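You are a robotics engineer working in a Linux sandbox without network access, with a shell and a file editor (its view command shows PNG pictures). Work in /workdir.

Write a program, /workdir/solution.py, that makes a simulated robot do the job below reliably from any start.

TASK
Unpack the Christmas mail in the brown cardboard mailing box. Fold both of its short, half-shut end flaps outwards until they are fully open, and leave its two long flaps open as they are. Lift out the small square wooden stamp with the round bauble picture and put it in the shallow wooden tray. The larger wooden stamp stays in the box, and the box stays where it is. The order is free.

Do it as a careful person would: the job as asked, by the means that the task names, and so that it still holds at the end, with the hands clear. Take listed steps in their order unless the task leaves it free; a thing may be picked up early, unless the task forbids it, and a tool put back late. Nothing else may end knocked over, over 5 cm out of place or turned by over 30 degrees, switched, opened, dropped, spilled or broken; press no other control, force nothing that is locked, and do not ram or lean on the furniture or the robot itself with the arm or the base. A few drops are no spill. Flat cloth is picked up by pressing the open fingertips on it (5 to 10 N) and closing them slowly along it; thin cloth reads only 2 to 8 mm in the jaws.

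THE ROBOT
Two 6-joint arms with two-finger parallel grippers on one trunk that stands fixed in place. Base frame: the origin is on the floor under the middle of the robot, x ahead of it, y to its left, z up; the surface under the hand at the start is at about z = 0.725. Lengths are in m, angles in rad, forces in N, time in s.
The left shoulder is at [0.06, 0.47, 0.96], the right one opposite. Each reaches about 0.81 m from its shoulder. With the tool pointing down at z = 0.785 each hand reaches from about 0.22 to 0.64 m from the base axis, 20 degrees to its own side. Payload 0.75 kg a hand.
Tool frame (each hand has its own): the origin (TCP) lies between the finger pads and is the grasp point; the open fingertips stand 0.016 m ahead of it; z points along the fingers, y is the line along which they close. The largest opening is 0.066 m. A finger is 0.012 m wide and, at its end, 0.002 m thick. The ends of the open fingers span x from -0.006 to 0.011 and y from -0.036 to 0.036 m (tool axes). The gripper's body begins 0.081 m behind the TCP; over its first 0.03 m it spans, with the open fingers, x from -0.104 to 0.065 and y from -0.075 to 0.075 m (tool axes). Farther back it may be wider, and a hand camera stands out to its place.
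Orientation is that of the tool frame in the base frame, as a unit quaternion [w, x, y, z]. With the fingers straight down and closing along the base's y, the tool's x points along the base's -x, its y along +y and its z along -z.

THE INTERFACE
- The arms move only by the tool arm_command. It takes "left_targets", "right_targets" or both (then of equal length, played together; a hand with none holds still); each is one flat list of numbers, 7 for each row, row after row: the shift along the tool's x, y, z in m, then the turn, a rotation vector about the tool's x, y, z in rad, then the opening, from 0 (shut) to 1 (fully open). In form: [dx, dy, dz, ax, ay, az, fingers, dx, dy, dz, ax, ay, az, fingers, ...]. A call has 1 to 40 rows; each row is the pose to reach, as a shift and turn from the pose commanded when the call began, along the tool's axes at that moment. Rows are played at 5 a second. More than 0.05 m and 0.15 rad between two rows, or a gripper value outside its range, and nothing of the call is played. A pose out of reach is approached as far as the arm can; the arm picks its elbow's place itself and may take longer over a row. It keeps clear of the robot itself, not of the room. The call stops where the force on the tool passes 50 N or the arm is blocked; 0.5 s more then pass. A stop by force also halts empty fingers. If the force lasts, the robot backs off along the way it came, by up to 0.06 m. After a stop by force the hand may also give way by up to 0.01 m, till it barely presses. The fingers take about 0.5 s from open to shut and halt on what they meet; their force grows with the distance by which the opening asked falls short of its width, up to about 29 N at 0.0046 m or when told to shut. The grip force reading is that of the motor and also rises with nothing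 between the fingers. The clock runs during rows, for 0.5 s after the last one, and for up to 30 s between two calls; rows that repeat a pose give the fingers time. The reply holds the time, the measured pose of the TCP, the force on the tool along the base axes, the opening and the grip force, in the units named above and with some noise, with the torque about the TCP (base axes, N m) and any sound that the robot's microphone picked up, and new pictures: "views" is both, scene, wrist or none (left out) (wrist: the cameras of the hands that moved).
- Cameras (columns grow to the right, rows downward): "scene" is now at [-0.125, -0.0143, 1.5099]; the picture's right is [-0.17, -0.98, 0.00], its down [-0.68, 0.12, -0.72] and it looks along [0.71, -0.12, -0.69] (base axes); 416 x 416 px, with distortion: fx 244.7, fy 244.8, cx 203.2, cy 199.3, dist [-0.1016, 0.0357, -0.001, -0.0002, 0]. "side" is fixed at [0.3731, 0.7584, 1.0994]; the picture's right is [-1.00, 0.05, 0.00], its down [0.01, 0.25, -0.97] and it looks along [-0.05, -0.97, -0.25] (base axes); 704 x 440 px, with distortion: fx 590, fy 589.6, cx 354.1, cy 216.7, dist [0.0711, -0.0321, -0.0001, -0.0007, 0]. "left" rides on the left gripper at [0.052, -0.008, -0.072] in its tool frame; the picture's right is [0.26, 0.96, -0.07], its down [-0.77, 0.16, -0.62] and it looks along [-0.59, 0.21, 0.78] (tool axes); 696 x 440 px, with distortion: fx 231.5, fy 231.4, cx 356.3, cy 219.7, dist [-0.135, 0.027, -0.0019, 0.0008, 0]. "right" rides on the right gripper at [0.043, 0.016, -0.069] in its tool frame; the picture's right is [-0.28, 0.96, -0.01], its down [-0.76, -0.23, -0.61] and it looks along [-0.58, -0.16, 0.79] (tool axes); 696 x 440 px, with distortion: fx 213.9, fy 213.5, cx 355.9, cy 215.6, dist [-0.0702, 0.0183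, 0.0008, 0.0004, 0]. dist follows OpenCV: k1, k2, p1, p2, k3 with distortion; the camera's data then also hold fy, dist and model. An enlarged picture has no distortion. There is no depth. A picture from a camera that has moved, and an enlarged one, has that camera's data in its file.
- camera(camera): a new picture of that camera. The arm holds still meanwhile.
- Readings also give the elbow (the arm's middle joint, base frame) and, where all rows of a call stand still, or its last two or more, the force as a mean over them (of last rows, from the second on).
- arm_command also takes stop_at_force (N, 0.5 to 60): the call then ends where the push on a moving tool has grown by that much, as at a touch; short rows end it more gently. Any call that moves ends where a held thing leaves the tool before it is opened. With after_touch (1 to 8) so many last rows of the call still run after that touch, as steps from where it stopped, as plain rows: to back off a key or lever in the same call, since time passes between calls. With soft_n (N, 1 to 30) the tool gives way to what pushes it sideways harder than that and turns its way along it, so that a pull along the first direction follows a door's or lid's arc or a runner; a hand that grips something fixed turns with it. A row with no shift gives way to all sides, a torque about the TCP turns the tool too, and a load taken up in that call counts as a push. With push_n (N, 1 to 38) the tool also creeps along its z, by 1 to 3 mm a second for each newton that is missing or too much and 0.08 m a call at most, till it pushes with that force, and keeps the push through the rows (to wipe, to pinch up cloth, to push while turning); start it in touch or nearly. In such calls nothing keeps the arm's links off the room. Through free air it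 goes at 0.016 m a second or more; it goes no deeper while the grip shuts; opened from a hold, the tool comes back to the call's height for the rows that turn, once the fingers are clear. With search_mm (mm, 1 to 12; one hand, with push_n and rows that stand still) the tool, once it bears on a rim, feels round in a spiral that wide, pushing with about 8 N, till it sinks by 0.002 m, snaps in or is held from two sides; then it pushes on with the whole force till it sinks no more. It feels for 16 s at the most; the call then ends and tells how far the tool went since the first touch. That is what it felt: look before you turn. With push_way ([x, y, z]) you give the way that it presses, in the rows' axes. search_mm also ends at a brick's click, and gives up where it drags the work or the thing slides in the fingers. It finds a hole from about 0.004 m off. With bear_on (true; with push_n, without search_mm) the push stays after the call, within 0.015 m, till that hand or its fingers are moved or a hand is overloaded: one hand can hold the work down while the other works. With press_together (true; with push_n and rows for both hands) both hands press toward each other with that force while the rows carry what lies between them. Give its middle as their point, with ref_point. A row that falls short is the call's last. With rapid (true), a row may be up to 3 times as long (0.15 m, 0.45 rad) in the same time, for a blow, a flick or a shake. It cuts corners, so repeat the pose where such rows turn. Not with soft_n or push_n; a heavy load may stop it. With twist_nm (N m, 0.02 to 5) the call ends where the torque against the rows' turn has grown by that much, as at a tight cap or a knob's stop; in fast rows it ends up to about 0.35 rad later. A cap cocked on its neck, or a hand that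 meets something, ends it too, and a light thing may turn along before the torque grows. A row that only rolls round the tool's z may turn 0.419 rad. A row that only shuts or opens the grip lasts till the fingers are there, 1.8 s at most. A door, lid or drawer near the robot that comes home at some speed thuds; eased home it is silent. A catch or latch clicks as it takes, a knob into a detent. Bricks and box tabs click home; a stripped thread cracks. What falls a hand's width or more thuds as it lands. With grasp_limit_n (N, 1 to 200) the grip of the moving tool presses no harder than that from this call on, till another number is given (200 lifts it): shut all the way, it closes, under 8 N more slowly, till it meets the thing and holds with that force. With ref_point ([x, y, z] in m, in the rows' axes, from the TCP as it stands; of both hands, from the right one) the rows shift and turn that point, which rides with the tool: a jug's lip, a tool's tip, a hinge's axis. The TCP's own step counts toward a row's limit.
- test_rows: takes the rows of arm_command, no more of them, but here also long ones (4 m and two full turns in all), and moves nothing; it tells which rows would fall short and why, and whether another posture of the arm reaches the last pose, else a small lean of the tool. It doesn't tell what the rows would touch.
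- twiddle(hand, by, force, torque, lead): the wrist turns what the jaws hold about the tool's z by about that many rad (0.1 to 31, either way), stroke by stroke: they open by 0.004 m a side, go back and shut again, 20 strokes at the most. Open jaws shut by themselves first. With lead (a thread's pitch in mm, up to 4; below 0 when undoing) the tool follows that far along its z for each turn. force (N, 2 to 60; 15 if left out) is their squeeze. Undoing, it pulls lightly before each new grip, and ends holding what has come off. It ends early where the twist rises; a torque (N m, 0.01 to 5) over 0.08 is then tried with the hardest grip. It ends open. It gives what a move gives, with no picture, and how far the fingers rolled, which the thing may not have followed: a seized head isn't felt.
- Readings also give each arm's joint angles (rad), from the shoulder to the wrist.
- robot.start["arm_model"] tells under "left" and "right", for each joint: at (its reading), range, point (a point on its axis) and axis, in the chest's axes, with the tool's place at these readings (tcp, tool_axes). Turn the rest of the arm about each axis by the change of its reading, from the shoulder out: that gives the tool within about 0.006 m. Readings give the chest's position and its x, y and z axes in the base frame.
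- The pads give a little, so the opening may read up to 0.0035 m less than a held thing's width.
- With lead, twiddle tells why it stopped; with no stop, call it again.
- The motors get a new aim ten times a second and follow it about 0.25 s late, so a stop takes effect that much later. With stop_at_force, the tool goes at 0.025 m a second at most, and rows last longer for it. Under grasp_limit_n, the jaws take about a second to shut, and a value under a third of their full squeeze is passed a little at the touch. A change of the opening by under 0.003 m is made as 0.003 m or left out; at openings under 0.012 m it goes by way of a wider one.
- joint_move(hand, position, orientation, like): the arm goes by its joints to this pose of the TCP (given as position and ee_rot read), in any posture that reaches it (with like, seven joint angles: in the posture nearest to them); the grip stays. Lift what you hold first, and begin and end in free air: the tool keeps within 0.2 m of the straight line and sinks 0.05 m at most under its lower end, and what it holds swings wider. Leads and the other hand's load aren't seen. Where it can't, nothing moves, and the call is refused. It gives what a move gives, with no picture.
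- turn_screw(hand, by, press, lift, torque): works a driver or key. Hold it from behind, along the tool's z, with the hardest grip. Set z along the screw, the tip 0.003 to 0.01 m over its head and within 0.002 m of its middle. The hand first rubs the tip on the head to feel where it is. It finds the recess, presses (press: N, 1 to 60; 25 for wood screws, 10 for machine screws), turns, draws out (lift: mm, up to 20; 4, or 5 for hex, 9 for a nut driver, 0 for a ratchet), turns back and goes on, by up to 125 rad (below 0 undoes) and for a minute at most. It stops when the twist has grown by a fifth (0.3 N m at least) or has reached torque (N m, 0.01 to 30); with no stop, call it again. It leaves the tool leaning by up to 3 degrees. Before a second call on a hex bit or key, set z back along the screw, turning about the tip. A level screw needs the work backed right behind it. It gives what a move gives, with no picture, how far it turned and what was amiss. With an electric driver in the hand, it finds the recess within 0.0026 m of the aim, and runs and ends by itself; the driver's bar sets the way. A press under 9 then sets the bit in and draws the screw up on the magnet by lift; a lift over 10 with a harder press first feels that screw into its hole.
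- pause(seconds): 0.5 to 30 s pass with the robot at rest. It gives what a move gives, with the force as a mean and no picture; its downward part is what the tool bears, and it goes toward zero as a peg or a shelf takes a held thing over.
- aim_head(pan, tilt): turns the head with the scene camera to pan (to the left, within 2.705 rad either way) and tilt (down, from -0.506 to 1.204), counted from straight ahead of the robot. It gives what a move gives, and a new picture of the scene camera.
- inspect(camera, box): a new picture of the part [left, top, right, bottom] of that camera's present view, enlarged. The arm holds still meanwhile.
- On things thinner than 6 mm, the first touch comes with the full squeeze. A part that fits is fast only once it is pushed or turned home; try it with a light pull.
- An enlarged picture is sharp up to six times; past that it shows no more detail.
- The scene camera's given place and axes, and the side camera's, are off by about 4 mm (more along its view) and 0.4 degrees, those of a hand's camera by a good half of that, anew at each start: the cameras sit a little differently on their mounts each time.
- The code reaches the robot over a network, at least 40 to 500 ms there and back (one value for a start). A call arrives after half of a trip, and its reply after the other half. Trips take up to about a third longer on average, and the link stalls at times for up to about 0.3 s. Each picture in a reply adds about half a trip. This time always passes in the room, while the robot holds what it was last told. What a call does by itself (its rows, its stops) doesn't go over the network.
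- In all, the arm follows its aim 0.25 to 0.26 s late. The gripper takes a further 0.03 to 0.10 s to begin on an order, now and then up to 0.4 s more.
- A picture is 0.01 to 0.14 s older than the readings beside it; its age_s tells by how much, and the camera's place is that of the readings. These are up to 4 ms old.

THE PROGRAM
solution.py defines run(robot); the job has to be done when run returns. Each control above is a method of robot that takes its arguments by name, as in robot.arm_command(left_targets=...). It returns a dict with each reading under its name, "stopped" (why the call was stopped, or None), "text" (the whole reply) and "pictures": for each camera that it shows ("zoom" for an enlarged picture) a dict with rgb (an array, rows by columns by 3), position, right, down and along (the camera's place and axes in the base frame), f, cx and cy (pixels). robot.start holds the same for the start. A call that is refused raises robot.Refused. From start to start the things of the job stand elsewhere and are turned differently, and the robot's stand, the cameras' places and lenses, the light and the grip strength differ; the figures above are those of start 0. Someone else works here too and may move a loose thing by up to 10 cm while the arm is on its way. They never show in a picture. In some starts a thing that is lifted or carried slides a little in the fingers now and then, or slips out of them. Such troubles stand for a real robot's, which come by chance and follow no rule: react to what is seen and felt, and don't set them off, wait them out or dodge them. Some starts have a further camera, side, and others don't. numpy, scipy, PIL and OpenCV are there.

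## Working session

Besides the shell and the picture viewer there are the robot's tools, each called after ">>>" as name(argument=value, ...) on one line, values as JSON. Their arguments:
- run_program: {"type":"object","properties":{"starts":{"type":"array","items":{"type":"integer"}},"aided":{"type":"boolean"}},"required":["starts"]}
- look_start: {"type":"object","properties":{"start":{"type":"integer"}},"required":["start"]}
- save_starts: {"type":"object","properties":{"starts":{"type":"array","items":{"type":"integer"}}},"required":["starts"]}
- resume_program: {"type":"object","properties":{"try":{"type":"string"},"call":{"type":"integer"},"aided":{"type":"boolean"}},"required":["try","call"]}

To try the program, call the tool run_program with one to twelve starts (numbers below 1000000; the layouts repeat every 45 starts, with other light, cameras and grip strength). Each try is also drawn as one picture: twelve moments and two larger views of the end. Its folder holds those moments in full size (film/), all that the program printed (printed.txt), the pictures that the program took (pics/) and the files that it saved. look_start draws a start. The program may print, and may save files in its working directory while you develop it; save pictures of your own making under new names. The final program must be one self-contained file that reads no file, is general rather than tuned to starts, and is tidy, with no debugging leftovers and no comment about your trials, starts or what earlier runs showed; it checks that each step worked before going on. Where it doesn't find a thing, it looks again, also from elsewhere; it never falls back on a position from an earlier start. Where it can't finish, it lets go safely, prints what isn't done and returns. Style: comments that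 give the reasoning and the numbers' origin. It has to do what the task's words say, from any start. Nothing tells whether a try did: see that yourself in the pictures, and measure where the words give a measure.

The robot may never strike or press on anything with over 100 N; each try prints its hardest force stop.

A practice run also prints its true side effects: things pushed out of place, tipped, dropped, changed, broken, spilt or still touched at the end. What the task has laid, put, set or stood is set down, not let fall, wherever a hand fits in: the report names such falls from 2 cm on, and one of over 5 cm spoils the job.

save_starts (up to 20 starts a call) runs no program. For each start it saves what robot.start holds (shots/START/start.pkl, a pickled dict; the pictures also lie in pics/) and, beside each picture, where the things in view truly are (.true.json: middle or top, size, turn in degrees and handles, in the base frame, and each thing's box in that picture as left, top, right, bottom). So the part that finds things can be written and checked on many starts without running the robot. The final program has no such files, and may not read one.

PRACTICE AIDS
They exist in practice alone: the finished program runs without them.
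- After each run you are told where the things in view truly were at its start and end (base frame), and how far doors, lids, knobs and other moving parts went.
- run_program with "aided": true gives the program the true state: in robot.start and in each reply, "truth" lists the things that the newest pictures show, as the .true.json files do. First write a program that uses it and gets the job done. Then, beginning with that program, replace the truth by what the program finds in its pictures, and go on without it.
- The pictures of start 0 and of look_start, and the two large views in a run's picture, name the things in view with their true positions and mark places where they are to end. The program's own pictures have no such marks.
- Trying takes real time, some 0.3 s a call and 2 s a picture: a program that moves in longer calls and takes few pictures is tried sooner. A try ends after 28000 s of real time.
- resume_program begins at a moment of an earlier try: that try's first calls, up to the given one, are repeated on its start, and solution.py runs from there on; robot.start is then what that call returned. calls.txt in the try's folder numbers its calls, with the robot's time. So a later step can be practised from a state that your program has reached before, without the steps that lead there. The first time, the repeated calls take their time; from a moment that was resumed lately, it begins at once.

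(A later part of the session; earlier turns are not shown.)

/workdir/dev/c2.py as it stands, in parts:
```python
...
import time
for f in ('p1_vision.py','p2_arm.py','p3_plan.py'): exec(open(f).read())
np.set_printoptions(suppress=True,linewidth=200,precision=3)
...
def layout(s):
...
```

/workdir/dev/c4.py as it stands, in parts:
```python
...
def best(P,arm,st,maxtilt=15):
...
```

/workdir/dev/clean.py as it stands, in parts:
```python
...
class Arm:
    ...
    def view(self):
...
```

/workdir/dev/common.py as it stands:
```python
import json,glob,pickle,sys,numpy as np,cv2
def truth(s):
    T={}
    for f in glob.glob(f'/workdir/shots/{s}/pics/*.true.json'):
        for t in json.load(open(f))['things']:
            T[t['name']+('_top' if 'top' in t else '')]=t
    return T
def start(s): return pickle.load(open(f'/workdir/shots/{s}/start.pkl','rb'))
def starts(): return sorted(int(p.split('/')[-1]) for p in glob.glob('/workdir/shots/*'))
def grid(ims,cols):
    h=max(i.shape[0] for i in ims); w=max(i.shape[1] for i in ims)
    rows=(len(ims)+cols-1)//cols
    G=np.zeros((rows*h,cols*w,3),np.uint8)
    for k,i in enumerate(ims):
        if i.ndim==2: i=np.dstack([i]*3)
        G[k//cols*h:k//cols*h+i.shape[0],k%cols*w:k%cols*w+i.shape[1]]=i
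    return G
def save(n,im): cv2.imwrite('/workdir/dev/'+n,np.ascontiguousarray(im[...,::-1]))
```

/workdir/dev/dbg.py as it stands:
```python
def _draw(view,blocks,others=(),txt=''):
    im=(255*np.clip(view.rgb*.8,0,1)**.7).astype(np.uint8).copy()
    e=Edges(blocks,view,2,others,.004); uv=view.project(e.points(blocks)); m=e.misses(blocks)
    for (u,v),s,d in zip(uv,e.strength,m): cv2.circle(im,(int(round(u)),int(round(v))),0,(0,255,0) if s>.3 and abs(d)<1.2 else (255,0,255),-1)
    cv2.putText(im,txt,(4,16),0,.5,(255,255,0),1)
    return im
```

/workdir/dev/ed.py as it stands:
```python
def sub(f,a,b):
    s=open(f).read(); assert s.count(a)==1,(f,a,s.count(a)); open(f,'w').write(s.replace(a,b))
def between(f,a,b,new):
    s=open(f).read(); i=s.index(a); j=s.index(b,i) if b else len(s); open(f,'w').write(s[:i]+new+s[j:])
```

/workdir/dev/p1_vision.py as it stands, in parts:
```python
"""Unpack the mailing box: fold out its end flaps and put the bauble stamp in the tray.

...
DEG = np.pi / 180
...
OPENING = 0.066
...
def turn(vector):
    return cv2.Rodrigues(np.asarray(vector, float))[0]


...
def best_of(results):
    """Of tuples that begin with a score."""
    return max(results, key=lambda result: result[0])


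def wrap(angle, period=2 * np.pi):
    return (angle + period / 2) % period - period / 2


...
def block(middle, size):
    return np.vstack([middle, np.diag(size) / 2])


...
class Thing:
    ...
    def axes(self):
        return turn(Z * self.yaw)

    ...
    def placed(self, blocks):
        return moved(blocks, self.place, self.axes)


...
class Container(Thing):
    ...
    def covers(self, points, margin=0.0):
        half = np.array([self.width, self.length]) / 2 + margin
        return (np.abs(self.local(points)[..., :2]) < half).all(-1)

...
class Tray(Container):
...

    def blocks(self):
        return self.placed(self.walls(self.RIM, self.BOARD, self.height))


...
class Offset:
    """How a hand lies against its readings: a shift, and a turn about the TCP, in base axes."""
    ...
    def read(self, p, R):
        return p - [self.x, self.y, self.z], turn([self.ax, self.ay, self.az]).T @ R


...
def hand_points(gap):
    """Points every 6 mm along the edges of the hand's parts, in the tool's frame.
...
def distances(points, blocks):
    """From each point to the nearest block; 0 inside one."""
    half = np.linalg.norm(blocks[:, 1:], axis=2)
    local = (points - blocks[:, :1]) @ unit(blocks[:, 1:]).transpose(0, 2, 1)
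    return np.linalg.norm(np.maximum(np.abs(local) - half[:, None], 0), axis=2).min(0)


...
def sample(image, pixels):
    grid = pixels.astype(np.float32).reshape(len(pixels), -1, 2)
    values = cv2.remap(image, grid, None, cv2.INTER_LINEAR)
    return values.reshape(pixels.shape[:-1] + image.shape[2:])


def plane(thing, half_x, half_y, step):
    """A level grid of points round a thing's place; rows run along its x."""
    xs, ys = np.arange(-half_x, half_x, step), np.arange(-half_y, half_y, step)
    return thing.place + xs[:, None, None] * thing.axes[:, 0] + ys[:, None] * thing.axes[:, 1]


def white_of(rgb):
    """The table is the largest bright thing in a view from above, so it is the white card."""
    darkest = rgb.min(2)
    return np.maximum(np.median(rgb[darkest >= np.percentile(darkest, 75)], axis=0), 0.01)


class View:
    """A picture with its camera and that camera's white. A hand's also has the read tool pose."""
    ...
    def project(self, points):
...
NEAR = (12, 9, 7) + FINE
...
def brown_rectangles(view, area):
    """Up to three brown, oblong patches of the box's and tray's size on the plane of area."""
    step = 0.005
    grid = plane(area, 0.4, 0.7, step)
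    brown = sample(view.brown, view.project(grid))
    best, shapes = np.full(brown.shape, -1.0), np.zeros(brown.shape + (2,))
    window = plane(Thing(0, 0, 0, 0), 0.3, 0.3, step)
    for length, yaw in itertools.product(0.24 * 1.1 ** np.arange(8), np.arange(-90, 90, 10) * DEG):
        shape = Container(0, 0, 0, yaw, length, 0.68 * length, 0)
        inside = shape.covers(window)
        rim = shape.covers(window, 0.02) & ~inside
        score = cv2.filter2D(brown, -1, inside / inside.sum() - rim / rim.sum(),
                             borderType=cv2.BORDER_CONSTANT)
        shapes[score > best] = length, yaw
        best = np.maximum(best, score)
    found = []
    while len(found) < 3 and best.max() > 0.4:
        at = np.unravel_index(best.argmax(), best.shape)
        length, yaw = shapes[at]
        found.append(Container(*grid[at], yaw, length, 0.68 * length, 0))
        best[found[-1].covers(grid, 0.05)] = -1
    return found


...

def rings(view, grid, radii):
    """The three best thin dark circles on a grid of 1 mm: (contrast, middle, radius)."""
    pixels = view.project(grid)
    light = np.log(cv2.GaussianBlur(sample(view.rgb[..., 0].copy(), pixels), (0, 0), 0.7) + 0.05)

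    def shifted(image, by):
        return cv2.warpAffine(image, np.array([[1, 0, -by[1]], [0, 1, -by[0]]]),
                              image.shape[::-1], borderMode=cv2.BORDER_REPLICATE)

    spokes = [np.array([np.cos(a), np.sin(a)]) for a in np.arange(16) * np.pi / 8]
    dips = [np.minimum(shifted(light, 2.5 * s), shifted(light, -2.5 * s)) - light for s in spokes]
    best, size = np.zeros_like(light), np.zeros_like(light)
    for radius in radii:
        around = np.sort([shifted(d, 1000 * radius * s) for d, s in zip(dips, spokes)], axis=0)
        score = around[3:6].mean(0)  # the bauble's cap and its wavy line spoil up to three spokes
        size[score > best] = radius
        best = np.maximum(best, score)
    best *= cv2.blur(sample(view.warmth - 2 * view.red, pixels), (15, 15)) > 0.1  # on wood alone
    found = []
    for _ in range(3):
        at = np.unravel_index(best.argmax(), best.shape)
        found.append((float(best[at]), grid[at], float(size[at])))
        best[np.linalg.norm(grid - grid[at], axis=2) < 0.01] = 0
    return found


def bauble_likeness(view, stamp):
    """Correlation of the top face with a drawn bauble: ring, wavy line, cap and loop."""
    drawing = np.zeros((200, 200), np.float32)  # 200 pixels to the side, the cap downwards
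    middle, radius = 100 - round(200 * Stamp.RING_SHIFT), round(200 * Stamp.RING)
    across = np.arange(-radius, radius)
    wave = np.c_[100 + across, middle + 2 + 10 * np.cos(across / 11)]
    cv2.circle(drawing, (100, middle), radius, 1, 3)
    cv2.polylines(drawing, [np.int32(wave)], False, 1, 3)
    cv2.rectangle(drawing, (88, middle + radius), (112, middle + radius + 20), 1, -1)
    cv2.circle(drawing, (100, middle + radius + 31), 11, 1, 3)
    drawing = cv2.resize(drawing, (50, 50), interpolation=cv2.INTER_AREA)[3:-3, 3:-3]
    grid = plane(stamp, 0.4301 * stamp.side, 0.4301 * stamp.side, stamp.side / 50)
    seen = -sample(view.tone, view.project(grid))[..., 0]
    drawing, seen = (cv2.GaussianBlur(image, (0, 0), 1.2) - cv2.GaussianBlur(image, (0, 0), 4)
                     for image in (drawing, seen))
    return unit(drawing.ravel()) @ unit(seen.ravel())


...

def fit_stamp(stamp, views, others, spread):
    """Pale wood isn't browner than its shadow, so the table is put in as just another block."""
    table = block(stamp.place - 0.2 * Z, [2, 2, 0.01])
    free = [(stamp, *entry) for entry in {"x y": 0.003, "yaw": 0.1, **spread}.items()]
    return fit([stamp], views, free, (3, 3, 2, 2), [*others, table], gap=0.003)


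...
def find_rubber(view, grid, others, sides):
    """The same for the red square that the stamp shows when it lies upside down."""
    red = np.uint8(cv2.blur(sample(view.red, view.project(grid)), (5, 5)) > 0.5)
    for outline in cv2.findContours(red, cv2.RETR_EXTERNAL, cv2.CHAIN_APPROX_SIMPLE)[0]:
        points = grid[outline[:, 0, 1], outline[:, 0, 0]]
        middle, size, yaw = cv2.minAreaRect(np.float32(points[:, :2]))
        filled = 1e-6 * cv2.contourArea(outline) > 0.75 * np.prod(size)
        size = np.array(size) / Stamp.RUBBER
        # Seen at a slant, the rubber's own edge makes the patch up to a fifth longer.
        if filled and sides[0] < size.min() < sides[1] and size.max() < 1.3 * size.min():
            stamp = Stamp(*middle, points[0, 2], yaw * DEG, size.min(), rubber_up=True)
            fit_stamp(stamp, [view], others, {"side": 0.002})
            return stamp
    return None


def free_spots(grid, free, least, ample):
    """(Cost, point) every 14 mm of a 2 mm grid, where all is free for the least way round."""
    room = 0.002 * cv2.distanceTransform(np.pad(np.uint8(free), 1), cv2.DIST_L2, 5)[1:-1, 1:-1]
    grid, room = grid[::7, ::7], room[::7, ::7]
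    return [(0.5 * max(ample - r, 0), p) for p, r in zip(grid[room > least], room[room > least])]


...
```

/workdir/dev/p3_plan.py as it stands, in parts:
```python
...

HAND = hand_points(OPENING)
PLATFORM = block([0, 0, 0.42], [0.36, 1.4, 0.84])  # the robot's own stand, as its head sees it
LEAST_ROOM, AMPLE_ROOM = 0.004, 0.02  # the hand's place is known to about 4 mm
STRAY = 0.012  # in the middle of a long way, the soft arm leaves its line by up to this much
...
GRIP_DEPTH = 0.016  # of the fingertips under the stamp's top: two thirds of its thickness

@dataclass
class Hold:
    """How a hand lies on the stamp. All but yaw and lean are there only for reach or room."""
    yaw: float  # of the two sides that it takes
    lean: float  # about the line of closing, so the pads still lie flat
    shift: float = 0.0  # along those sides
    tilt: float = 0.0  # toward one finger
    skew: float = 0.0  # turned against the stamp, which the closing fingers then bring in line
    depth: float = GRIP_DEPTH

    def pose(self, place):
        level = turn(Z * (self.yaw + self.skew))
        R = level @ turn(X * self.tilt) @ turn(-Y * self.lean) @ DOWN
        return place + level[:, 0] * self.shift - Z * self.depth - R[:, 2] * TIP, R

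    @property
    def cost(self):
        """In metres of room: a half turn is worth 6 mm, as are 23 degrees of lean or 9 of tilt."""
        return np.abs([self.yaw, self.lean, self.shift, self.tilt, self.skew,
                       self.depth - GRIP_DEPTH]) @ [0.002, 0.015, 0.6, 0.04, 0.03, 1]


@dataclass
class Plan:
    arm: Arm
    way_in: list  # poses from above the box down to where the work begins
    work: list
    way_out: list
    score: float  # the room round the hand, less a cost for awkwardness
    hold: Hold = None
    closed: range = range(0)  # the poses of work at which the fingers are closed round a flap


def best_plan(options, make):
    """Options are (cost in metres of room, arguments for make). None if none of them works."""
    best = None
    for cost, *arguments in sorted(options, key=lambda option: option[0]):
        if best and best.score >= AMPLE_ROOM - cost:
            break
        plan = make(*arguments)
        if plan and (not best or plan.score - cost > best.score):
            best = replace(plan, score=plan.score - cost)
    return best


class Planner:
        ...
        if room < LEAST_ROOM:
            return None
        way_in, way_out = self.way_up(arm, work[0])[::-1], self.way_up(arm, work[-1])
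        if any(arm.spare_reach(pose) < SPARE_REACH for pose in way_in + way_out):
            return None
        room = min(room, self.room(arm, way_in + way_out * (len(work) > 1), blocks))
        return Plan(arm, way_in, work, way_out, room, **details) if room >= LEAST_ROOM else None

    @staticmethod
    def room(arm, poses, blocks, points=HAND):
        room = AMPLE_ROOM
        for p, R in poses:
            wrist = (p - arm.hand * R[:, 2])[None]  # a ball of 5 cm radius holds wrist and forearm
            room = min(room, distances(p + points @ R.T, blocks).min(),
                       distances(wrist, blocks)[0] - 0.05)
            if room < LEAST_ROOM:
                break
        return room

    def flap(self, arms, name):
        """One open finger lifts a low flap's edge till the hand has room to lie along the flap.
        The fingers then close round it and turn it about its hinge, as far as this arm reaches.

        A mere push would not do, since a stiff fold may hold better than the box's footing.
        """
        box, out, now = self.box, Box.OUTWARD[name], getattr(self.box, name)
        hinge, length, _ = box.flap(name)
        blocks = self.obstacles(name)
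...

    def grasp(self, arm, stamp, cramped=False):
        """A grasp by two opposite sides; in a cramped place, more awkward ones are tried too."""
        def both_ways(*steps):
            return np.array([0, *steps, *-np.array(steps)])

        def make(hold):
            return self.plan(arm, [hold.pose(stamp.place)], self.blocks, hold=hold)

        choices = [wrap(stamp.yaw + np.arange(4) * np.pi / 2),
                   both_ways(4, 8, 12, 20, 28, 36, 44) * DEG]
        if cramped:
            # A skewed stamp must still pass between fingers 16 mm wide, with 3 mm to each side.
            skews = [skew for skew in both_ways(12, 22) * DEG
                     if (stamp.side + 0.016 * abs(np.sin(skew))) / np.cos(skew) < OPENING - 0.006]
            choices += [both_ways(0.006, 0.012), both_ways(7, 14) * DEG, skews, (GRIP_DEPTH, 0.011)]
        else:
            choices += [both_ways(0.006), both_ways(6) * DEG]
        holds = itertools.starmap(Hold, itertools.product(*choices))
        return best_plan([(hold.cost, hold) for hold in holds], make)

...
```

```bash
cd /workdir/dev; cat > /tmp/e1.py <<'EOF'
from ed import *
between('p1_vision.py','@dataclass\nclass Stamp(Thing):','@dataclass\nclass Offset:','''FACE_UP, ON_EDGE, RUBBER_UP = range(3)  # how the stamp may lie after a fall


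@dataclass
class Stamp(Thing):
    """Its place is the middle of its top face. On edge, its picture looks along its own x."""
    side: float
    lies: int = FACE_UP

    THICK = 0.023  # wood and rubber; good to 3 mm, and setting down feels for the rest
    RUBBER = 0.92  # the rubber's side over the wood's
    RING = 0.306  # radius of the bauble in the picture over the stamp's side
    RING_SHIFT = 0.08  # it sits off the middle by this share, to leave room for its cap

    @property
    def size(self):
        return np.roll([self.side, self.side, self.THICK], self.lies % 2)

    def blocks(self):
        """Lying flat, only its top face has clear edges all round."""
        side = self.side * (self.RUBBER if self.lies == RUBBER_UP else 1)
        return self.placed([block([0, 0, 0], [side, side, 0.0002])])

    def body(self):
        return self.placed([block(-Z * self.size / 2, self.size)])


''')
sub('p1_vision.py','size.min(), rubber_up=True)','size.min(), RUBBER_UP)')
between('p3_plan.py','''    @staticmethod
    def room(''','    def flap(self','''    def room(self, arm, poses, blocks, points=HAND):
        room = AMPLE_ROOM
        for p, R in poses:
            wrist = (p - arm.hand * R[:, 2])[None]  # a ball of 5 cm radius holds wrist and forearm
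            room = min(room, distances(p + points @ R.T, blocks).min(),
                       distances(wrist, blocks)[0] - 0.05, p[2] + min(BODY @ R[2]) - self.box.z)
            if room < LEAST_ROOM:
                break
        return room

''')
sub('p3_plan.py','HAND = hand_points(OPENING)\n','HAND = hand_points(OPENING)\nBODY = HAND[HAND[:, 2] < -0.05]  # behind the fingers, which alone may come close to the table\n')
between('p3_plan.py','    def grasp(self',None,'''    def best_hold(self, arm, stamp, holds):
        def make(hold):
            return self.plan(arm, [hold.pose(stamp.place)], self.blocks, hold=hold, stamp=stamp)

        return best_plan([(hold.cost, hold) for hold in holds], make)

    def grasp(self, arm, stamp, cramped=False):
        """A grasp by two opposite sides; in a cramped place, more awkward ones are tried too."""
        choices = [stamp.yaws, both_ways(0, 4, 8, 12, 20, 28, 36, 44) * DEG]
        if cramped:
            # A skewed stamp must still pass between fingers 16 mm wide, with 3 mm to each side.
            skews = [skew for skew in both_ways(0, 12, 22) * DEG
                     if (stamp.side + 0.016 * abs(np.sin(skew))) / np.cos(skew) < OPENING - 0.006]
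            choices += [both_ways(0, 0.006, 0.012), both_ways(0, 7, 14) * DEG, skews,
                        (GRIP_DEPTH, 0.011)]
        else:
            choices += [both_ways(0, 0.006), both_ways(0, 6) * DEG]
        return self.best_hold(arm, stamp, itertools.starmap(Hold, itertools.product(*choices)))

    def grasp_to_roll(self, arm, stamp):
        """Taken with the hand leaning some 45 degrees, and set down with it leaning as far the
        other way, the stamp rolls over by a quarter: the face that was toward the hand comes up."""
        choices = itertools.product(stamp.yaws, both_ways(38, 42, 46) * DEG)
        holds = [Hold(yaw, lean, depth=0.014, roll=-np.sign(lean) * np.pi / 2)
                 for yaw, lean in choices
                 if stamp.lies == RUBBER_UP or lean * np.cos(yaw - stamp.yaw) < 0]
        return self.best_hold(arm, stamp, holds)

    def put_down(self, grasp, spots, takers=()):
        """Where to set the stamp, of spots (cost, point). One of the takers must be able to go on
        with it from there."""
        hold, stamp = grasp.hold, grasp.stamp
        p, R = replace(hold, yaw=0, tilt=0, skew=0).pose(Z * stamp.size / 2)  # from its middle

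        def make(spot, by, slant):
            change = turn(Z * (hold.yaw + by)) @ turn(-Y * (hold.roll + slant))
            half = Z * (np.abs(change[2]) @ stamp.size / 2)
            there = Stamp(*spot + 2 * half, hold.yaw + by + np.pi * (hold.roll < 0), stamp.side,
                          stamp.lies - bool(hold.roll))
            pose = spot + half + change @ p, change @ R
            plan = self.plan(grasp.arm, [pose], self.blocks, stamp=there)
            if plan and takers:
                take = self.grasp if there.lies == FACE_UP else self.grasp_to_roll
                onward = best_plan([(0, arm, there) for arm in takers], take)
                return onward and replace(plan, score=min(plan.score, onward.score + 0.005))
            return plan

        # In a tight place it may land on an edge: at 12 degrees its middle then sinks by 5 mm.
        choices = itertools.product(spots, np.arange(-180, 180, 30) * DEG, both_ways(0, 12) * DEG)
        return best_plan([(cost + 0.001 * abs(by) + 0.04 * abs(slant), spot, by, slant)
                          for (cost, spot), by, slant in choices], make)
''')
sub('p3_plan.py','''    depth: float = GRIP_DEPTH

''','''    depth: float = GRIP_DEPTH
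    roll: float = 0.0  # by which the lean is to change before the stamp is set down

''')
sub('p3_plan.py','''    hold: Hold = None
''','''    hold: Hold = None
    stamp: Stamp = None  # as it lies where it is taken or set down
''')
sub('p3_plan.py','''def best_plan(options, make):''','''def both_ways(*steps):
    return np.unique([*steps, *-np.array(steps)])


def best_plan(options, make):''')
sub('p1_vision.py','''    def blocks(self):
        """Lying flat,''','''    @property
    def yaws(self):
        """The turns at which its block is the same."""
        return wrap(self.yaw + np.arange(0, 4, 1 + self.lies % 2) * np.pi / 2)

    def blocks(self):
        """Lying flat,''')
EOF
PYTHONPATH=. python3 /tmp/e1.py
cat > h1.py <<'EOF'
# righting a tipped stamp: planner coverage
from c2 import *
for k in range(int(sys.argv[1]),int(sys.argv[2]),2):
    g=np.random.default_rng(k); t0=time.time()
    arms,box,tray,T=layout(k%45); box.front=116*DEG; box.back=99*DEG; box.left=box.right=122*DEG; P=Planner(box,tray)
    for a in arms: a.offset=Offset(*g.normal(0,.005,3),*g.normal(0,2.5*DEG,3))
    side,_,th=T['bauble stamp']['size']
    grid=plane(Thing(.35,0,box.z,0),.2,.25,.002); free=~box.covers(grid,.02)&~tray.covers(grid,.01)&(grid[...,0]>.27)&(grid[...,0]<box.x)
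    spots=[(c+.03*abs(p[1]),p) for c,p in free_spots(grid,free,.71*side,.05)]
    near=[p for c,p in spots if -.08<p[1]<.2]
    st=Stamp(*near[g.integers(len(near))],g.uniform(-3,3),side,int(g.integers(1,3))); st.z+=st.size[2]
    o='%2d z%.2f (%.2f %.2f) lies %d:'%(k,box.z,st.x,st.y,st.lies)
    for _ in range(5):
        if not st.lies: break
        grs=itertools.chain((P.grasp_to_roll(a,st) for a in arms),(P.grasp(a,st,c) for c in (False,True) for a in arms))
        for gr in filter(None,grs):
            up=st.lies==bool(gr.hold.roll)
            pd=P.put_down(gr,spots,arms[1:] if up else arms)
            if pd: break
        else: o+=' NONE'; break
        st=pd.stamp
        o+=' %s%s l%.0f r%.0f->(%.2f %.2f) s%.0f r%.0f;'%(gr.arm.side[0].upper(),'*' if gr.hold.roll else '',gr.hold.lean/DEG,gr.work.room*1e3,st.x,st.y,pd.work.args[2]/DEG,pd.work.room*1e3)
    print(o,'%.0fs'%(time.time()-t0),flush=True)
EOF
(timeout 500 python3 h1.py 0 16 > o1.txt 2>&1 & timeout 500 python3 h1.py 1 16 > o2.txt 2>&1; wait); cat o1.txt o2.txt
```

```text
 0 z0.72 (0.32 0.00) lies 2: L l20 r18->(0.32 0.17) s0 r10; L* l38 r19->(0.30 0.21) s0 r1; L* l-46 r13->(0.30 0.03) s0 r18; 20s
 2 z0.72 (0.33 0.20) lies 1: L l44 r4->(0.30 -0.04) s-12 r3; R* l-38 r12->(0.32 -0.01) s-12 r16; 6s
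 4 z0.80 (0.40 0.11) lies 1: L l36 r4->(0.32 0.00) s0 r10; R* l-38 r20->(0.33 0.00) s0 r14; 26s
 6 z0.70 (0.33 0.18) lies 2: L* l38 r18->(0.32 -0.05) s0 r7; R* l42 r20->(0.32 -0.05) s12 r20; 6s
 8 z0.72 (0.30 0.17) lies 1: L* l38 r20->(0.32 0.00) s12 r20; 1s
10 z0.78 (0.35 0.10) lies 2: L* l38 r20->(0.30 0.14) s0 r10; L* l-38 r20->(0.32 0.06) s0 r14; 25s
12 z0.72 (0.35 0.03) lies 1: L l0 r16->(0.35 0.00) s0 r13; L* l38 r20->(0.32 0.02) s12 r20; 8s
14 z0.81 (0.30 -0.07) lies 2: L* l-38 r20->(0.32 -0.04) s0 r12; R* l-38 r20->(0.32 0.00) s0 r14; 29s
 1 z0.71 (0.37 0.09) lies 1: L l44 r8->(0.33 -0.12) s0 r11; R* l-38 r20->(0.36 -0.07) s0 r14; 17s
 3 z0.80 (0.32 0.11) lies 1: L l8 r20->(0.32 0.00) s0 r7; R* l38 r16->(0.30 0.04) s12 r17; 11s
 5 z0.71 (0.33 0.10) lies 1: L* l38 r15->(0.32 0.00) s12 r20; 1s
 7 z0.79 (0.35 0.04) lies 1: L l20 r20->(0.32 -0.11) s0 r11; R* l-38 r20->(0.35 0.00) s0 r14; 33s
 9 z0.73 (0.35 0.10) lies 1: L l-44 r5->(0.33 0.14) s0 r11; L* l38 r20->(0.32 0.06) s12 r19; 9s
11 z0.70 (0.35 0.07) lies 2: L* l38 r20->(0.32 0.03) s0 r8; R* l-38 r20->(0.37 0.10) s0 r13; 7s
13 z0.82 (0.37 0.13) lies 1: L l20 r20->(0.32 0.11) s0 r10; L* l38 r20->(0.32 0.03) s12 r19; 17s
15 z0.73 (0.32 0.13) lies 1: NONE 6s
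```

```bash
cd /workdir; md5sum solution.py; diff <(cat dev/old5/p4_job.py) dev/p4_job.py | head; python3 - <<'EOF'
import pickle,glob
for d in sorted(glob.glob('runs/01[56]_*/rec.pkl')):
    s,L=pickle.load(open(d,'rb'))
    o=[]
    for i,(n,k,r) in enumerate(L):
        for t in r.get('truth') or []:
            if t['name']=='bauble stamp' and 20<t.get('tilt',0)<160 and r.get('pictures'): o.append((i,list(r['pictures'])[0],t))
    if o: print(d,[(i,c) for i,c,t in o][:14],o[-1][2])
EOF
```

```text
b068810c174f3fedcb0d74a28c2f5dc8  solution.py
runs/015_start147/rec.pkl [(103, 'zoom'), (104, 'zoom'), (105, 'zoom'), (108, 'left'), (111, 'left'), (112, 'zoom'), (113, 'zoom'), (114, 'zoom'), (115, 'zoom'), (116, 'zoom'), (117, 'zoom'), (118, 'zoom'), (119, 'zoom'), (120, 'zoom')] {'name': 'bauble stamp', 'centre': [0.52, 0.026, 0.74], 'size': [0.04, 0.04, 0.024], 'yaw': 120.0, 'tilt': 90, 'foot_top_z': [0.72, 0.76]}
runs/016_start152/rec.pkl [(161, 'zoom'), (162, 'zoom'), (163, 'zoom'), (164, 'zoom'), (165, 'zoom'), (166, 'zoom'), (167, 'zoom'), (168, 'zoom'), (169, 'zoom'), (170, 'zoom'), (171, 'zoom'), (172, 'zoom'), (175, 'left'), (178, 'left')] {'name': 'bauble stamp', 'centre': [0.469, -0.032, 0.744], 'size': [0.043, 0.043, 0.022], 'yaw': 170.0, 'tilt': 90, 'foot_top_z': [0.722, 0.765]}
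runs/016_start154/rec.pkl [(127, 'zoom'), (128, 'zoom'), (129, 'zoom'), (130, 'zoom'), (131, 'zoom'), (132, 'zoom'), (133, 'zoom'), (134, 'zoom'), (135, 'zoom'), (136, 'zoom'), (137, 'zoom'), (138, 'zoom'), (141, 'left'), (144, 'left')] {'name': 'bauble stamp', 'centre': [0.393, -0.105, 0.821], 'size': [0.046, 0.046, 0.024], 'yaw': 31.0, 'tilt': 90, 'foot_top_z': [0.798, 0.844]}
```

```bash
cd /workdir/dev; cat > h2.py <<'EOF'
from common import *
exec(open('p1_vision.py').read())
ims=[]
for d,idx in (('015_start147',(103,108,111,112)),('016_start152',(161,164,175,178)),('016_start154',(129,130,141,144))):
    s,L=pickle.load(open(f'../runs/{d}/rec.pkl','rb'))
    for i in idx:
        r=L[i][2]; c,pic=list(r['pictures'].items())[0]
        t=[t for t in r['truth'] if t['name']=='bauble stamp' and 'centre' in t][0]
        v=View(pic,white_of(s['pictures']['scene' if c=='zoom' else c]['rgb']))
        P=np.array(t['centre']); u=v.project(P); h=int(.07/np.linalg.norm(P-v.eye)*v.focal[0])
        im=cv2.getRectSubPix(np.ascontiguousarray(pic['rgb']),(2*h,2*h),tuple(map(float,u)))
        ims.append(cv2.resize(im,(360,360),interpolation=cv2.INTER_CUBIC)); print(d,i,pic['rgb'].shape,h)
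save('v.png',grid(ims,4))
EOF
python3 h2.py
```

```text
015_start147 103 (416, 416, 3) 50
015_start147 108 (440, 696, 3) 49
015_start147 111 (440, 696, 3) 52
015_start147 112 (416, 416, 3) 98
016_start152 161 (416, 416, 3) 52
016_start152 164 (416, 416, 3) 99
016_start152 175 (440, 696, 3) 50
016_start152 178 (440, 696, 3) 57
016_start154 129 (416, 416, 3) 49
016_start154 130 (416, 416, 3) 105
016_start154 141 (440, 696, 3) 38
016_start154 144 (440, 696, 3) 44
```

View /workdir/dev/v.png

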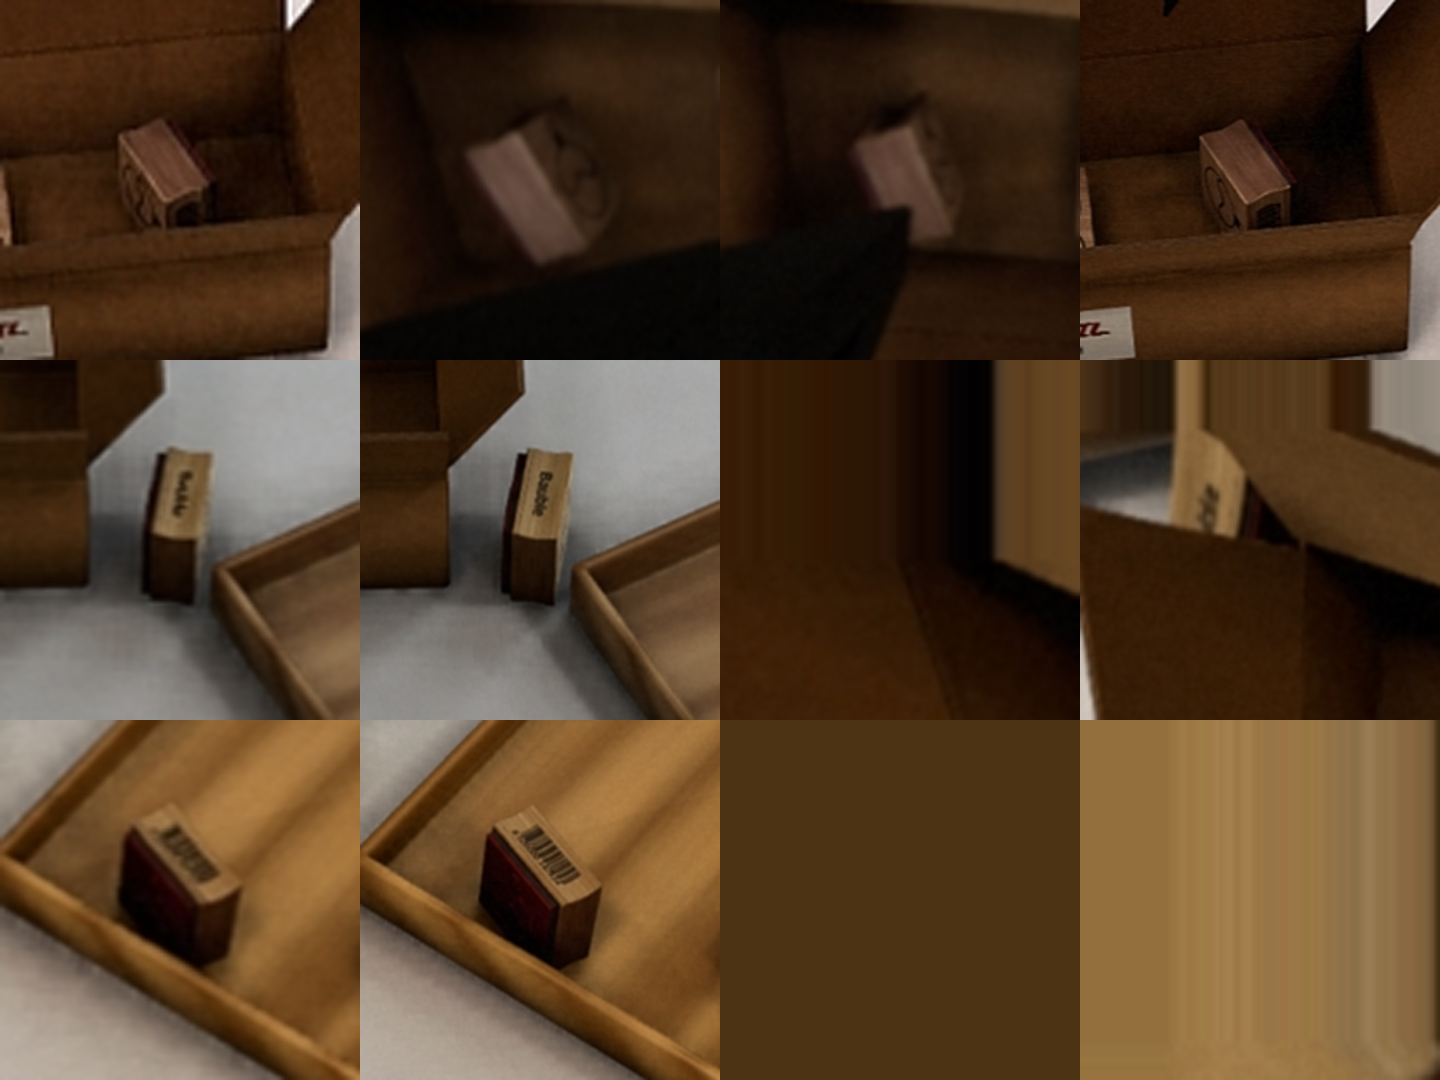

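```bash
cd /workdir/dev; awk '/self.found, self.strength =/{f=1} /^def support/{f=0} f' p1_vision.py; cat dbg.py
```

```text
        self.found, self.strength = (pixels + shift[:, None] * normal)[keep], strength[keep]

    @staticmethod
    def outlines(blocks, eye, gap):
        """Points on the edges between a face that looks at the eye and one that does not."""
        index, local, along = [], [], []
        for number, part in enumerate(blocks):
            seen_from = np.linalg.solve(part[1:].T, eye - part[0])
            for k, a, b in itertools.product(range(3), (-1, 1), (-1, 1)):
                i, j = (k + 1) % 3, (k + 2) % 3
                count = int(2 * np.linalg.norm(part[1 + k]) / gap)
                if count >= 2 and (seen_from[i] * a > 1) != (seen_from[j] * b > 1):
                    line = np.zeros((count, 3))
                    line[:, i], line[:, j] = a, b
                    line[:, k] = (2 * np.arange(count) + 1) / count - 1
                    local.append(line)
                    index += [number] * count
                    along += [part[1 + k]] * count
        return np.array(index), np.vstack(local), unit(np.array(along))

    def search(self, pixels, normal, against_table, reach):
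        """The best edge within reach pixels along each normal: its shift and strength (0-1)."""
        steps = np.arange(-reach - 1, reach + 1.01, 0.5)
        sideways = np.array([-2, 0, 2])[:, None] * (normal[:, ::-1] * [1, -1])[:, None, None]
        grid = (pixels[:, None] + steps[:, None] * normal[:, None])[:, :, None] + sideways
        profile, clear = sample(self.view.tone, grid).mean(2), sample(self.view.clear, grid).min(2)
        slope = profile[:, 2:] - profile[:, :-2]
        # Against the table, blue rises and the inner side is brown, which rules out shadows.
        # Other edges may go either way.
        inside = sample(self.view.warmth, grid[:, 1:-1, 1] - 2.5 * normal[:, None])
        size = np.where(against_table[:, None],
                        1.5 * np.maximum(slope[..., 2], 0) * np.clip(inside / 0.15, 0, 1) ** 2,
                        np.linalg.norm(slope, axis=2))
        before, at, after, steps = size[:, :-2], size[:, 1:-1], size[:, 2:], steps[2:-2]
        peak = (at >= before) & (at > after) & (clear[:, :-4] * clear[:, 4:] > 0)
        best = np.arange(len(pixels)), (at * peak * np.exp(-(steps / reach) ** 2)).argmax(1)
        bend = np.minimum(before[best] - 2 * at[best] + after[best], -1e-6)
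        fine = np.clip(0.25 * (before[best] - after[best]) / bend, -0.25, 0.25)
        # Grain alone gives slopes of up to about 0.15.
        return steps[best[1]] + fine, np.clip((at[best] - 0.15) / 0.5, 0, 1) * peak[best]

    def points(self, blocks):
        parts = blocks[self.index]
        return parts[:, 0] + np.einsum("ni,nij->nj", self.local, parts[:, 1:])

    def misses(self, blocks):
        off = self.view.project(self.points(blocks)) - self.found
        return np.sum(off * self.normal, 1) / np.sum(self.normal ** 2, 1)


def _draw(view,blocks,others=(),txt=''):
    im=(255*np.clip(view.rgb*.8,0,1)**.7).astype(np.uint8).copy()
    e=Edges(blocks,view,2,others,.004); uv=view.project(e.points(blocks)); m=e.misses(blocks)
    for (u,v),s,d in zip(uv,e.strength,m): cv2.circle(im,(int(round(u)),int(round(v))),0,(0,255,0) if s>.3 and abs(d)<1.2 else (255,0,255),-1)
    cv2.putText(im,txt,(4,16),0,.5,(255,255,0),1)
    return im
```

```bash
cd /workdir/dev; cat > /tmp/e2.py <<'EOF'
from ed import *
sub('p1_vision.py','''        """Lying flat, only its top face has clear edges all round."""
''','''        """Lying flat, only its top face has clear edges all round; on edge, wood and rubber."""
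        if self.lies == ON_EDGE:
            middle, under = -Z * self.side / 2, self.THICK - self.WOOD
            return self.placed([
                block(middle + X * under / 2, [self.WOOD, self.side, self.side]),
                block(middle - X * self.WOOD / 2, [under, *self.RUBBER * self.size[1:]])])
''')
sub('p1_vision.py','''    RUBBER = 0.92 ''','''    WOOD = 0.018  # its thickness alone
    RUBBER = 0.92 ''')
sub('p1_vision.py','''def rings(view, grid, radii):''','''def peaks(score, grid, count):
    """Where on a grid the highest scores are, at least a centimetre apart."""
    for _ in range(count):
        at = np.unravel_index(score.argmax(), score.shape)
        yield at
        score = score * (np.linalg.norm(grid - grid[at], axis=2) >= 0.01)


def rings(view, grid, radii):''')
between('p1_vision.py','''    found = []
    for _ in range(3):
        at = np.unravel_index(best.argmax(), best.shape)
        found.append((float(best[at])''','def bauble_likeness','''    return [(float(best[at]), grid[at], float(size[at])) for at in peaks(best, grid, 3)]


''')
sub('p1_vision.py','''def free_spots(''','''def oblongs(view, grid, size):
    """The eight oblongs of this size with the clearest step in tone all round: (middle, yaw)."""
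    tone, window = sample(view.tone, view.project(grid)), grid[:75, :75] - grid[37, 37]
    yaws = np.arange(0, 180, 10) * DEG
    scores = np.zeros(yaws.shape + grid.shape[:2])
    for (score, yaw), axis, sign in itertools.product(zip(scores, yaws), (0, 1), (-1, 1)):
        local = window @ turn(Z * yaw)
        out = (sign * local[..., axis] - size[axis] / 2) / 0.0015  # as far as an edge is blurred
        step = out * np.exp(-out ** 2) * (np.abs(local[..., 1 - axis]) < size[1 - axis] / 2)
        score += np.linalg.norm(cv2.filter2D(tone, -1, step / np.abs(step).sum()), axis=2) ** 0.25
    return [(grid[at], yaws[scores.argmax(0)[at]]) for at in peaks(scores.max(0), grid, 8)]


def find_on_edge(view, grid, others, sides):
    """The same for the narrow face of wood that is on top when the stamp stands on edge."""
    side, results = np.mean(sides), []
    for middle, yaw in oblongs(view, grid, (Stamp.WOOD, side)):
        for facing in (yaw, yaw + np.pi):
            shift = turn(Z * facing) @ X * (Stamp.THICK - Stamp.WOOD) / 2
            stamp = Stamp(*middle - shift, facing, side, ON_EDGE)
            score = fit_stamp(stamp, [view], others, {})
            lines = [part[0] + part[3] + np.linspace(-0.8, 0.8, 15)[:, None] * part[2] - k * part[1]
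                     for part, k in zip(stamp.blocks(), (0, 0.4))]
            wood, rubber = (sample(view.rgb, view.project(line)).mean(0) for line in lines)
            results.append((score, stamp, wood, rubber))
    return results


def free_spots(''')
EOF
PYTHONPATH=. python3 /tmp/e2.py
cat > h3.py <<'EOF'
from common import *
import time
exec(open('p1_vision.py').read()); exec(open('dbg.py').read())
np.set_printoptions(suppress=True,linewidth=200,precision=3)
ims=[]
for d,idx in (('015_start147',(103,112)),('016_start152',(161,164)),('016_start154',(129,130))):
    s,L=pickle.load(open(f'../runs/{d}/rec.pkl','rb'))
    for i in idx:
        r=L[i][2]; c,pic=list(r['pictures'].items())[0]
        t=[t for t in r['truth'] if t['name']=='bauble stamp' and 'centre' in t][0]
        v=View(pic,white_of(s['pictures']['scene' if c=='zoom' else c]['rgb']))
        P=np.array(t['centre']); u=v.project(P); h=int(.07/np.linalg.norm(P-v.eye)*v.focal[0]); side=t['size'][0]
        t0=time.time(); res=find_on_edge(v,plane(Thing(*P[:2],t['foot_top_z'][1],0),.12,.12,.001),(),(side,side))
        print(d,i,time.time()-t0)
        for k,(sc,st,w,ru) in sorted(enumerate(res),key=lambda x:-x[1][0])[:4]: print('  ',k,'%.2f'%sc,(st.place-P)[:2],'%.0f'%(st.yaw/DEG),w,ru,'%.2f %.2f'%(w[0]/w[1],ru[0]/ru[1]))
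        im=cv2.getRectSubPix(_draw(v,best_of(res)[1].blocks()),(2*h,2*h),tuple(map(float,u)))
        ims.append(cv2.resize(im,(360,360),interpolation=cv2.INTER_CUBIC))
save('v.png',grid(ims,3))
EOF
python3 h3.py
```

```text
015_start147 103 0.7551174163818359
   0 0.55 [ 0.089 -0.053] 91 [1.023 1.044 1.057] [0.494 0.411 0.346] 0.98 1.20
   4 0.52 [ 0.104 -0.053] 91 [0.892 0.928 0.948] [0.684 0.678 0.667] 0.96 1.01
   11 0.50 [-0.009  0.007] 299 [0.507 0.345 0.257] [0.342 0.214 0.116] 1.47 1.60
   13 0.49 [-0.029  0.075] 278 [0.576 0.421 0.288] [0.565 0.408 0.259] 1.37 1.38
015_start147 112 0.7799100875854492
   2 0.38 [ 0.084 -0.053] 87 [0.984 1.003 1.023] [0.291 0.208 0.163] 0.98 1.40
   11 0.36 [-0.09   0.064] 187 [0.708 0.672 0.621] [0.681 0.653 0.591] 1.05 1.04
   9 0.22 [ 0.084 -0.062] 273 [0.341 0.264 0.214] [0.806 0.801 0.806] 1.29 1.01
   12 0.22 [ 0.094 -0.059] 52 [1.    1.032 1.05 ] [0.354 0.272 0.221] 0.97 1.30
016_start152 161 0.7010667324066162
   1 0.73 [0.007 0.001] 265 [0.663 0.512 0.32 ] [0.351 0.28  0.258] 1.29 1.26
   13 0.59 [0.018 0.022] 264 [0.783 0.776 0.779] [0.574 0.537 0.514] 1.01 1.07
   14 0.57 [0.03  0.013] 53 [0.878 0.877 0.884] [0.688 0.633 0.584] 1.00 1.09
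   0 0.54 [ 0.006 -0.003] 81 [0.643 0.495 0.308] [0.897 0.88  0.865] 1.30 1.02
016_start152 164 0.7072782516479492
   1 0.60 [0.007 0.001] 264 [0.576 0.444 0.274] [0.285 0.192 0.18 ] 1.30 1.49
   0 0.59 [ 0.006 -0.003] 81 [0.559 0.432 0.269] [0.8   0.796 0.795] 1.29 1.00
   14 0.45 [0.035 0.008] 53 [0.855 0.853 0.861] [0.676 0.62  0.57 ] 1.00 1.09
   9 0.44 [0.017 0.022] 264 [0.714 0.707 0.708] [0.523 0.484 0.456] 1.01 1.08
016_start154 129 0.740349531173706
   3 0.68 [0.002 0.002] 296 [0.568 0.424 0.253] [0.269 0.085 0.057] 1.34 3.16
   2 0.65 [0.003 0.   ] 117 [0.618 0.465 0.283] [0.865 0.644 0.376] 1.33 1.34
   12 0.53 [-0.015  0.011] 90 [0.124 0.025 0.017] [0.355 0.214 0.128] 5.03 1.66
   0 0.52 [-0.027  0.009] 140 [0.07  0.018 0.012] [0.191 0.048 0.021] 3.84 3.96
016_start154 130 0.7420003414154053
   9 0.67 [0.002 0.001] 297 [0.54  0.408 0.247] [0.305 0.094 0.069] 1.32 3.26
   0 0.47 [-0.027 -0.092] 57 [0.574 0.46  0.243] [0. 0. 0.] 1.25 nan
   10 0.30 [-0.036 -0.087] 61 [0.763 0.597 0.313] [0.013 0.005 0.001] 1.28 2.72
   14 0.28 [-0.051 -0.081] 78 [0.54  0.4   0.232] [0. 0. 0.] 1.35 nan/workdir/dev/h3.py:15: RuntimeWarning: invalid value encountered in scalar divide
  for k,(sc,st,w,ru) in sorted(enumerate(res),key=lambda x:-x[1][0])[:4]: print('  ',k,'%.2f'%sc,(st.place-P)[:2],'%.0f'%(st.yaw/DEG),w,ru,'%.2f %.2f'%(w[0]/w[1],ru[0]/ru[1]))
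```

View /workdir/dev/v.png

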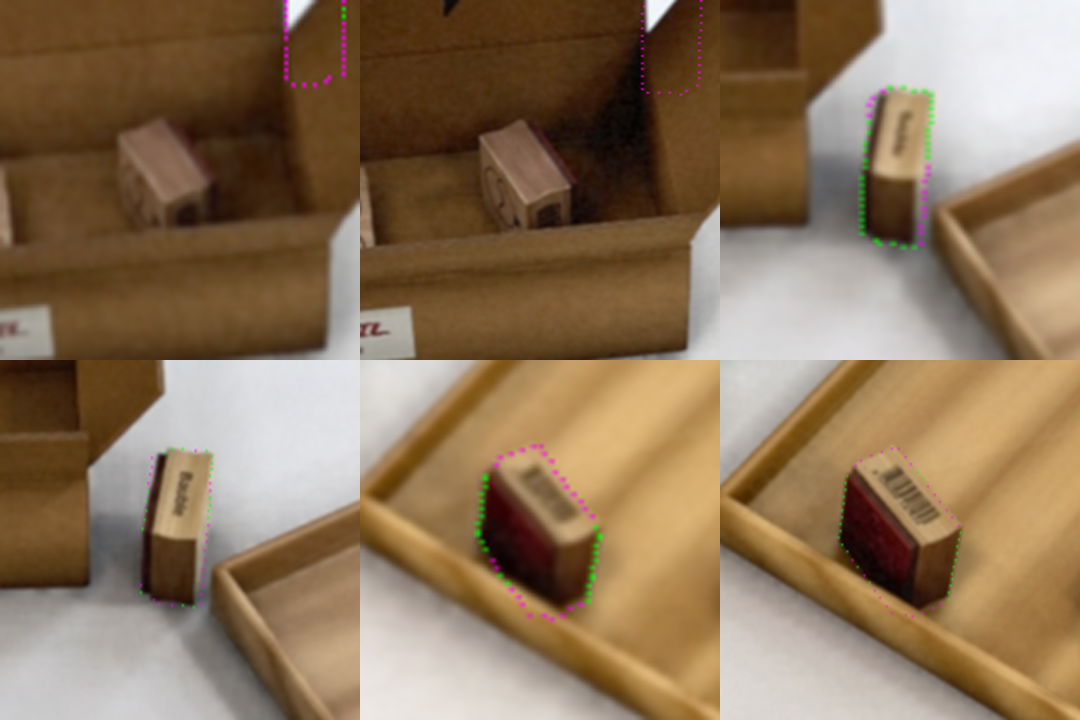

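```bash
cd /workdir/dev; cat > /tmp/e3.py <<'EOF'
from ed import *
between('p1_vision.py','def oblongs(','def free_spots(','''def rubber_shows(view, stamp):
    """How much redder a standing stamp's top is along the rubber than along the other side."""
    points = stamp.side * np.linspace(-0.35, 0.35, 15)[:, None] * Y + stamp.WOOD / 2 * X
    rubber, wood = (np.log(sample(view.rgb, view.project(stamp.place + line @ stamp.axes.T)) + 0.02)
                    for line in (-points, points))
    return np.mean((rubber - wood) @ [1, -2, 1])  # red and blue against green: 0 for any brown


def find_on_edge(view, before, floor, others, side):
    """On edge the stamp may show neither face, so it is sought where a grid of 2 mm looks
    otherwise than it did to the head before. Returns (score, stamp) for each guess."""
    grid = floor + Z * side / 2
    now, then = (np.log(sample(each.rgb, each.project(grid)) + 0.05) for each in (view, before))
    change = np.linalg.norm(now - then - np.median(now - then, axis=(0, 1)), axis=2)
    new = cv2.GaussianBlur(np.clip(change / 0.3 - 0.5, 0, 1), (0, 0), 6)
    results = []
    for at, yaw in itertools.product(peaks(new, grid, 2, side), np.arange(0, 360, 15) * DEG):
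        if new[at] > 0.4:
            stamp = Stamp(*floor[at] + Z * side, yaw, side, ON_EDGE)
            score = fit_stamp(stamp, [view], others, {"x y": 0.01}, NEAR[2:])
            results.append((score + min(rubber_shows(view, stamp), 0.1), stamp))
    return results


''')
sub('p1_vision.py','''def peaks(score, grid, count):
    """Where on a grid the highest scores are, at least a centimetre apart."""''','''def peaks(score, grid, count, apart):
    """Where on a grid the highest scores are, at least so many metres apart."""''')
sub('p1_vision.py','axis=2) >= 0.01)','axis=2) >= apart)')
sub('p1_vision.py','peaks(best, grid, 3)]','peaks(best, grid, 3, 0.01)]')
sub('p1_vision.py','def fit_stamp(stamp, views, others, spread):','def fit_stamp(stamp, views, others, spread, reaches=(3, 3, 2, 2)):')
sub('p1_vision.py','free, (3, 3, 2, 2), [*others','free, reaches, [*others')
between('p1_vision.py','''        """Lying flat, only its top''','''    def body(self)''','''        """Lying flat, only its top face has clear edges all round. On edge that face is too small
        to go by, so wood and rubber are added."""
        if self.lies != ON_EDGE:
            side = self.side * (self.RUBBER if self.lies == RUBBER_UP else 1)
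            return self.placed([block([0, 0, 0], [side, side, 0.0002])])
        side, wood, rubber = self.side, self.WOOD, self.THICK - self.WOOD
        return self.placed([
            block([rubber / 2, 0, 0], [wood, side, 0.0002]),
            block([rubber / 2, 0, -side / 2], [wood, side, side]),
            block([-wood / 2, 0, -side / 2], [rubber, self.RUBBER * side, self.RUBBER * side])])

''')
EOF
PYTHONPATH=. python3 /tmp/e3.py; grep -n "self.stamp\|self.grasp" p4_job.py | wc -l
```

```text
25
```

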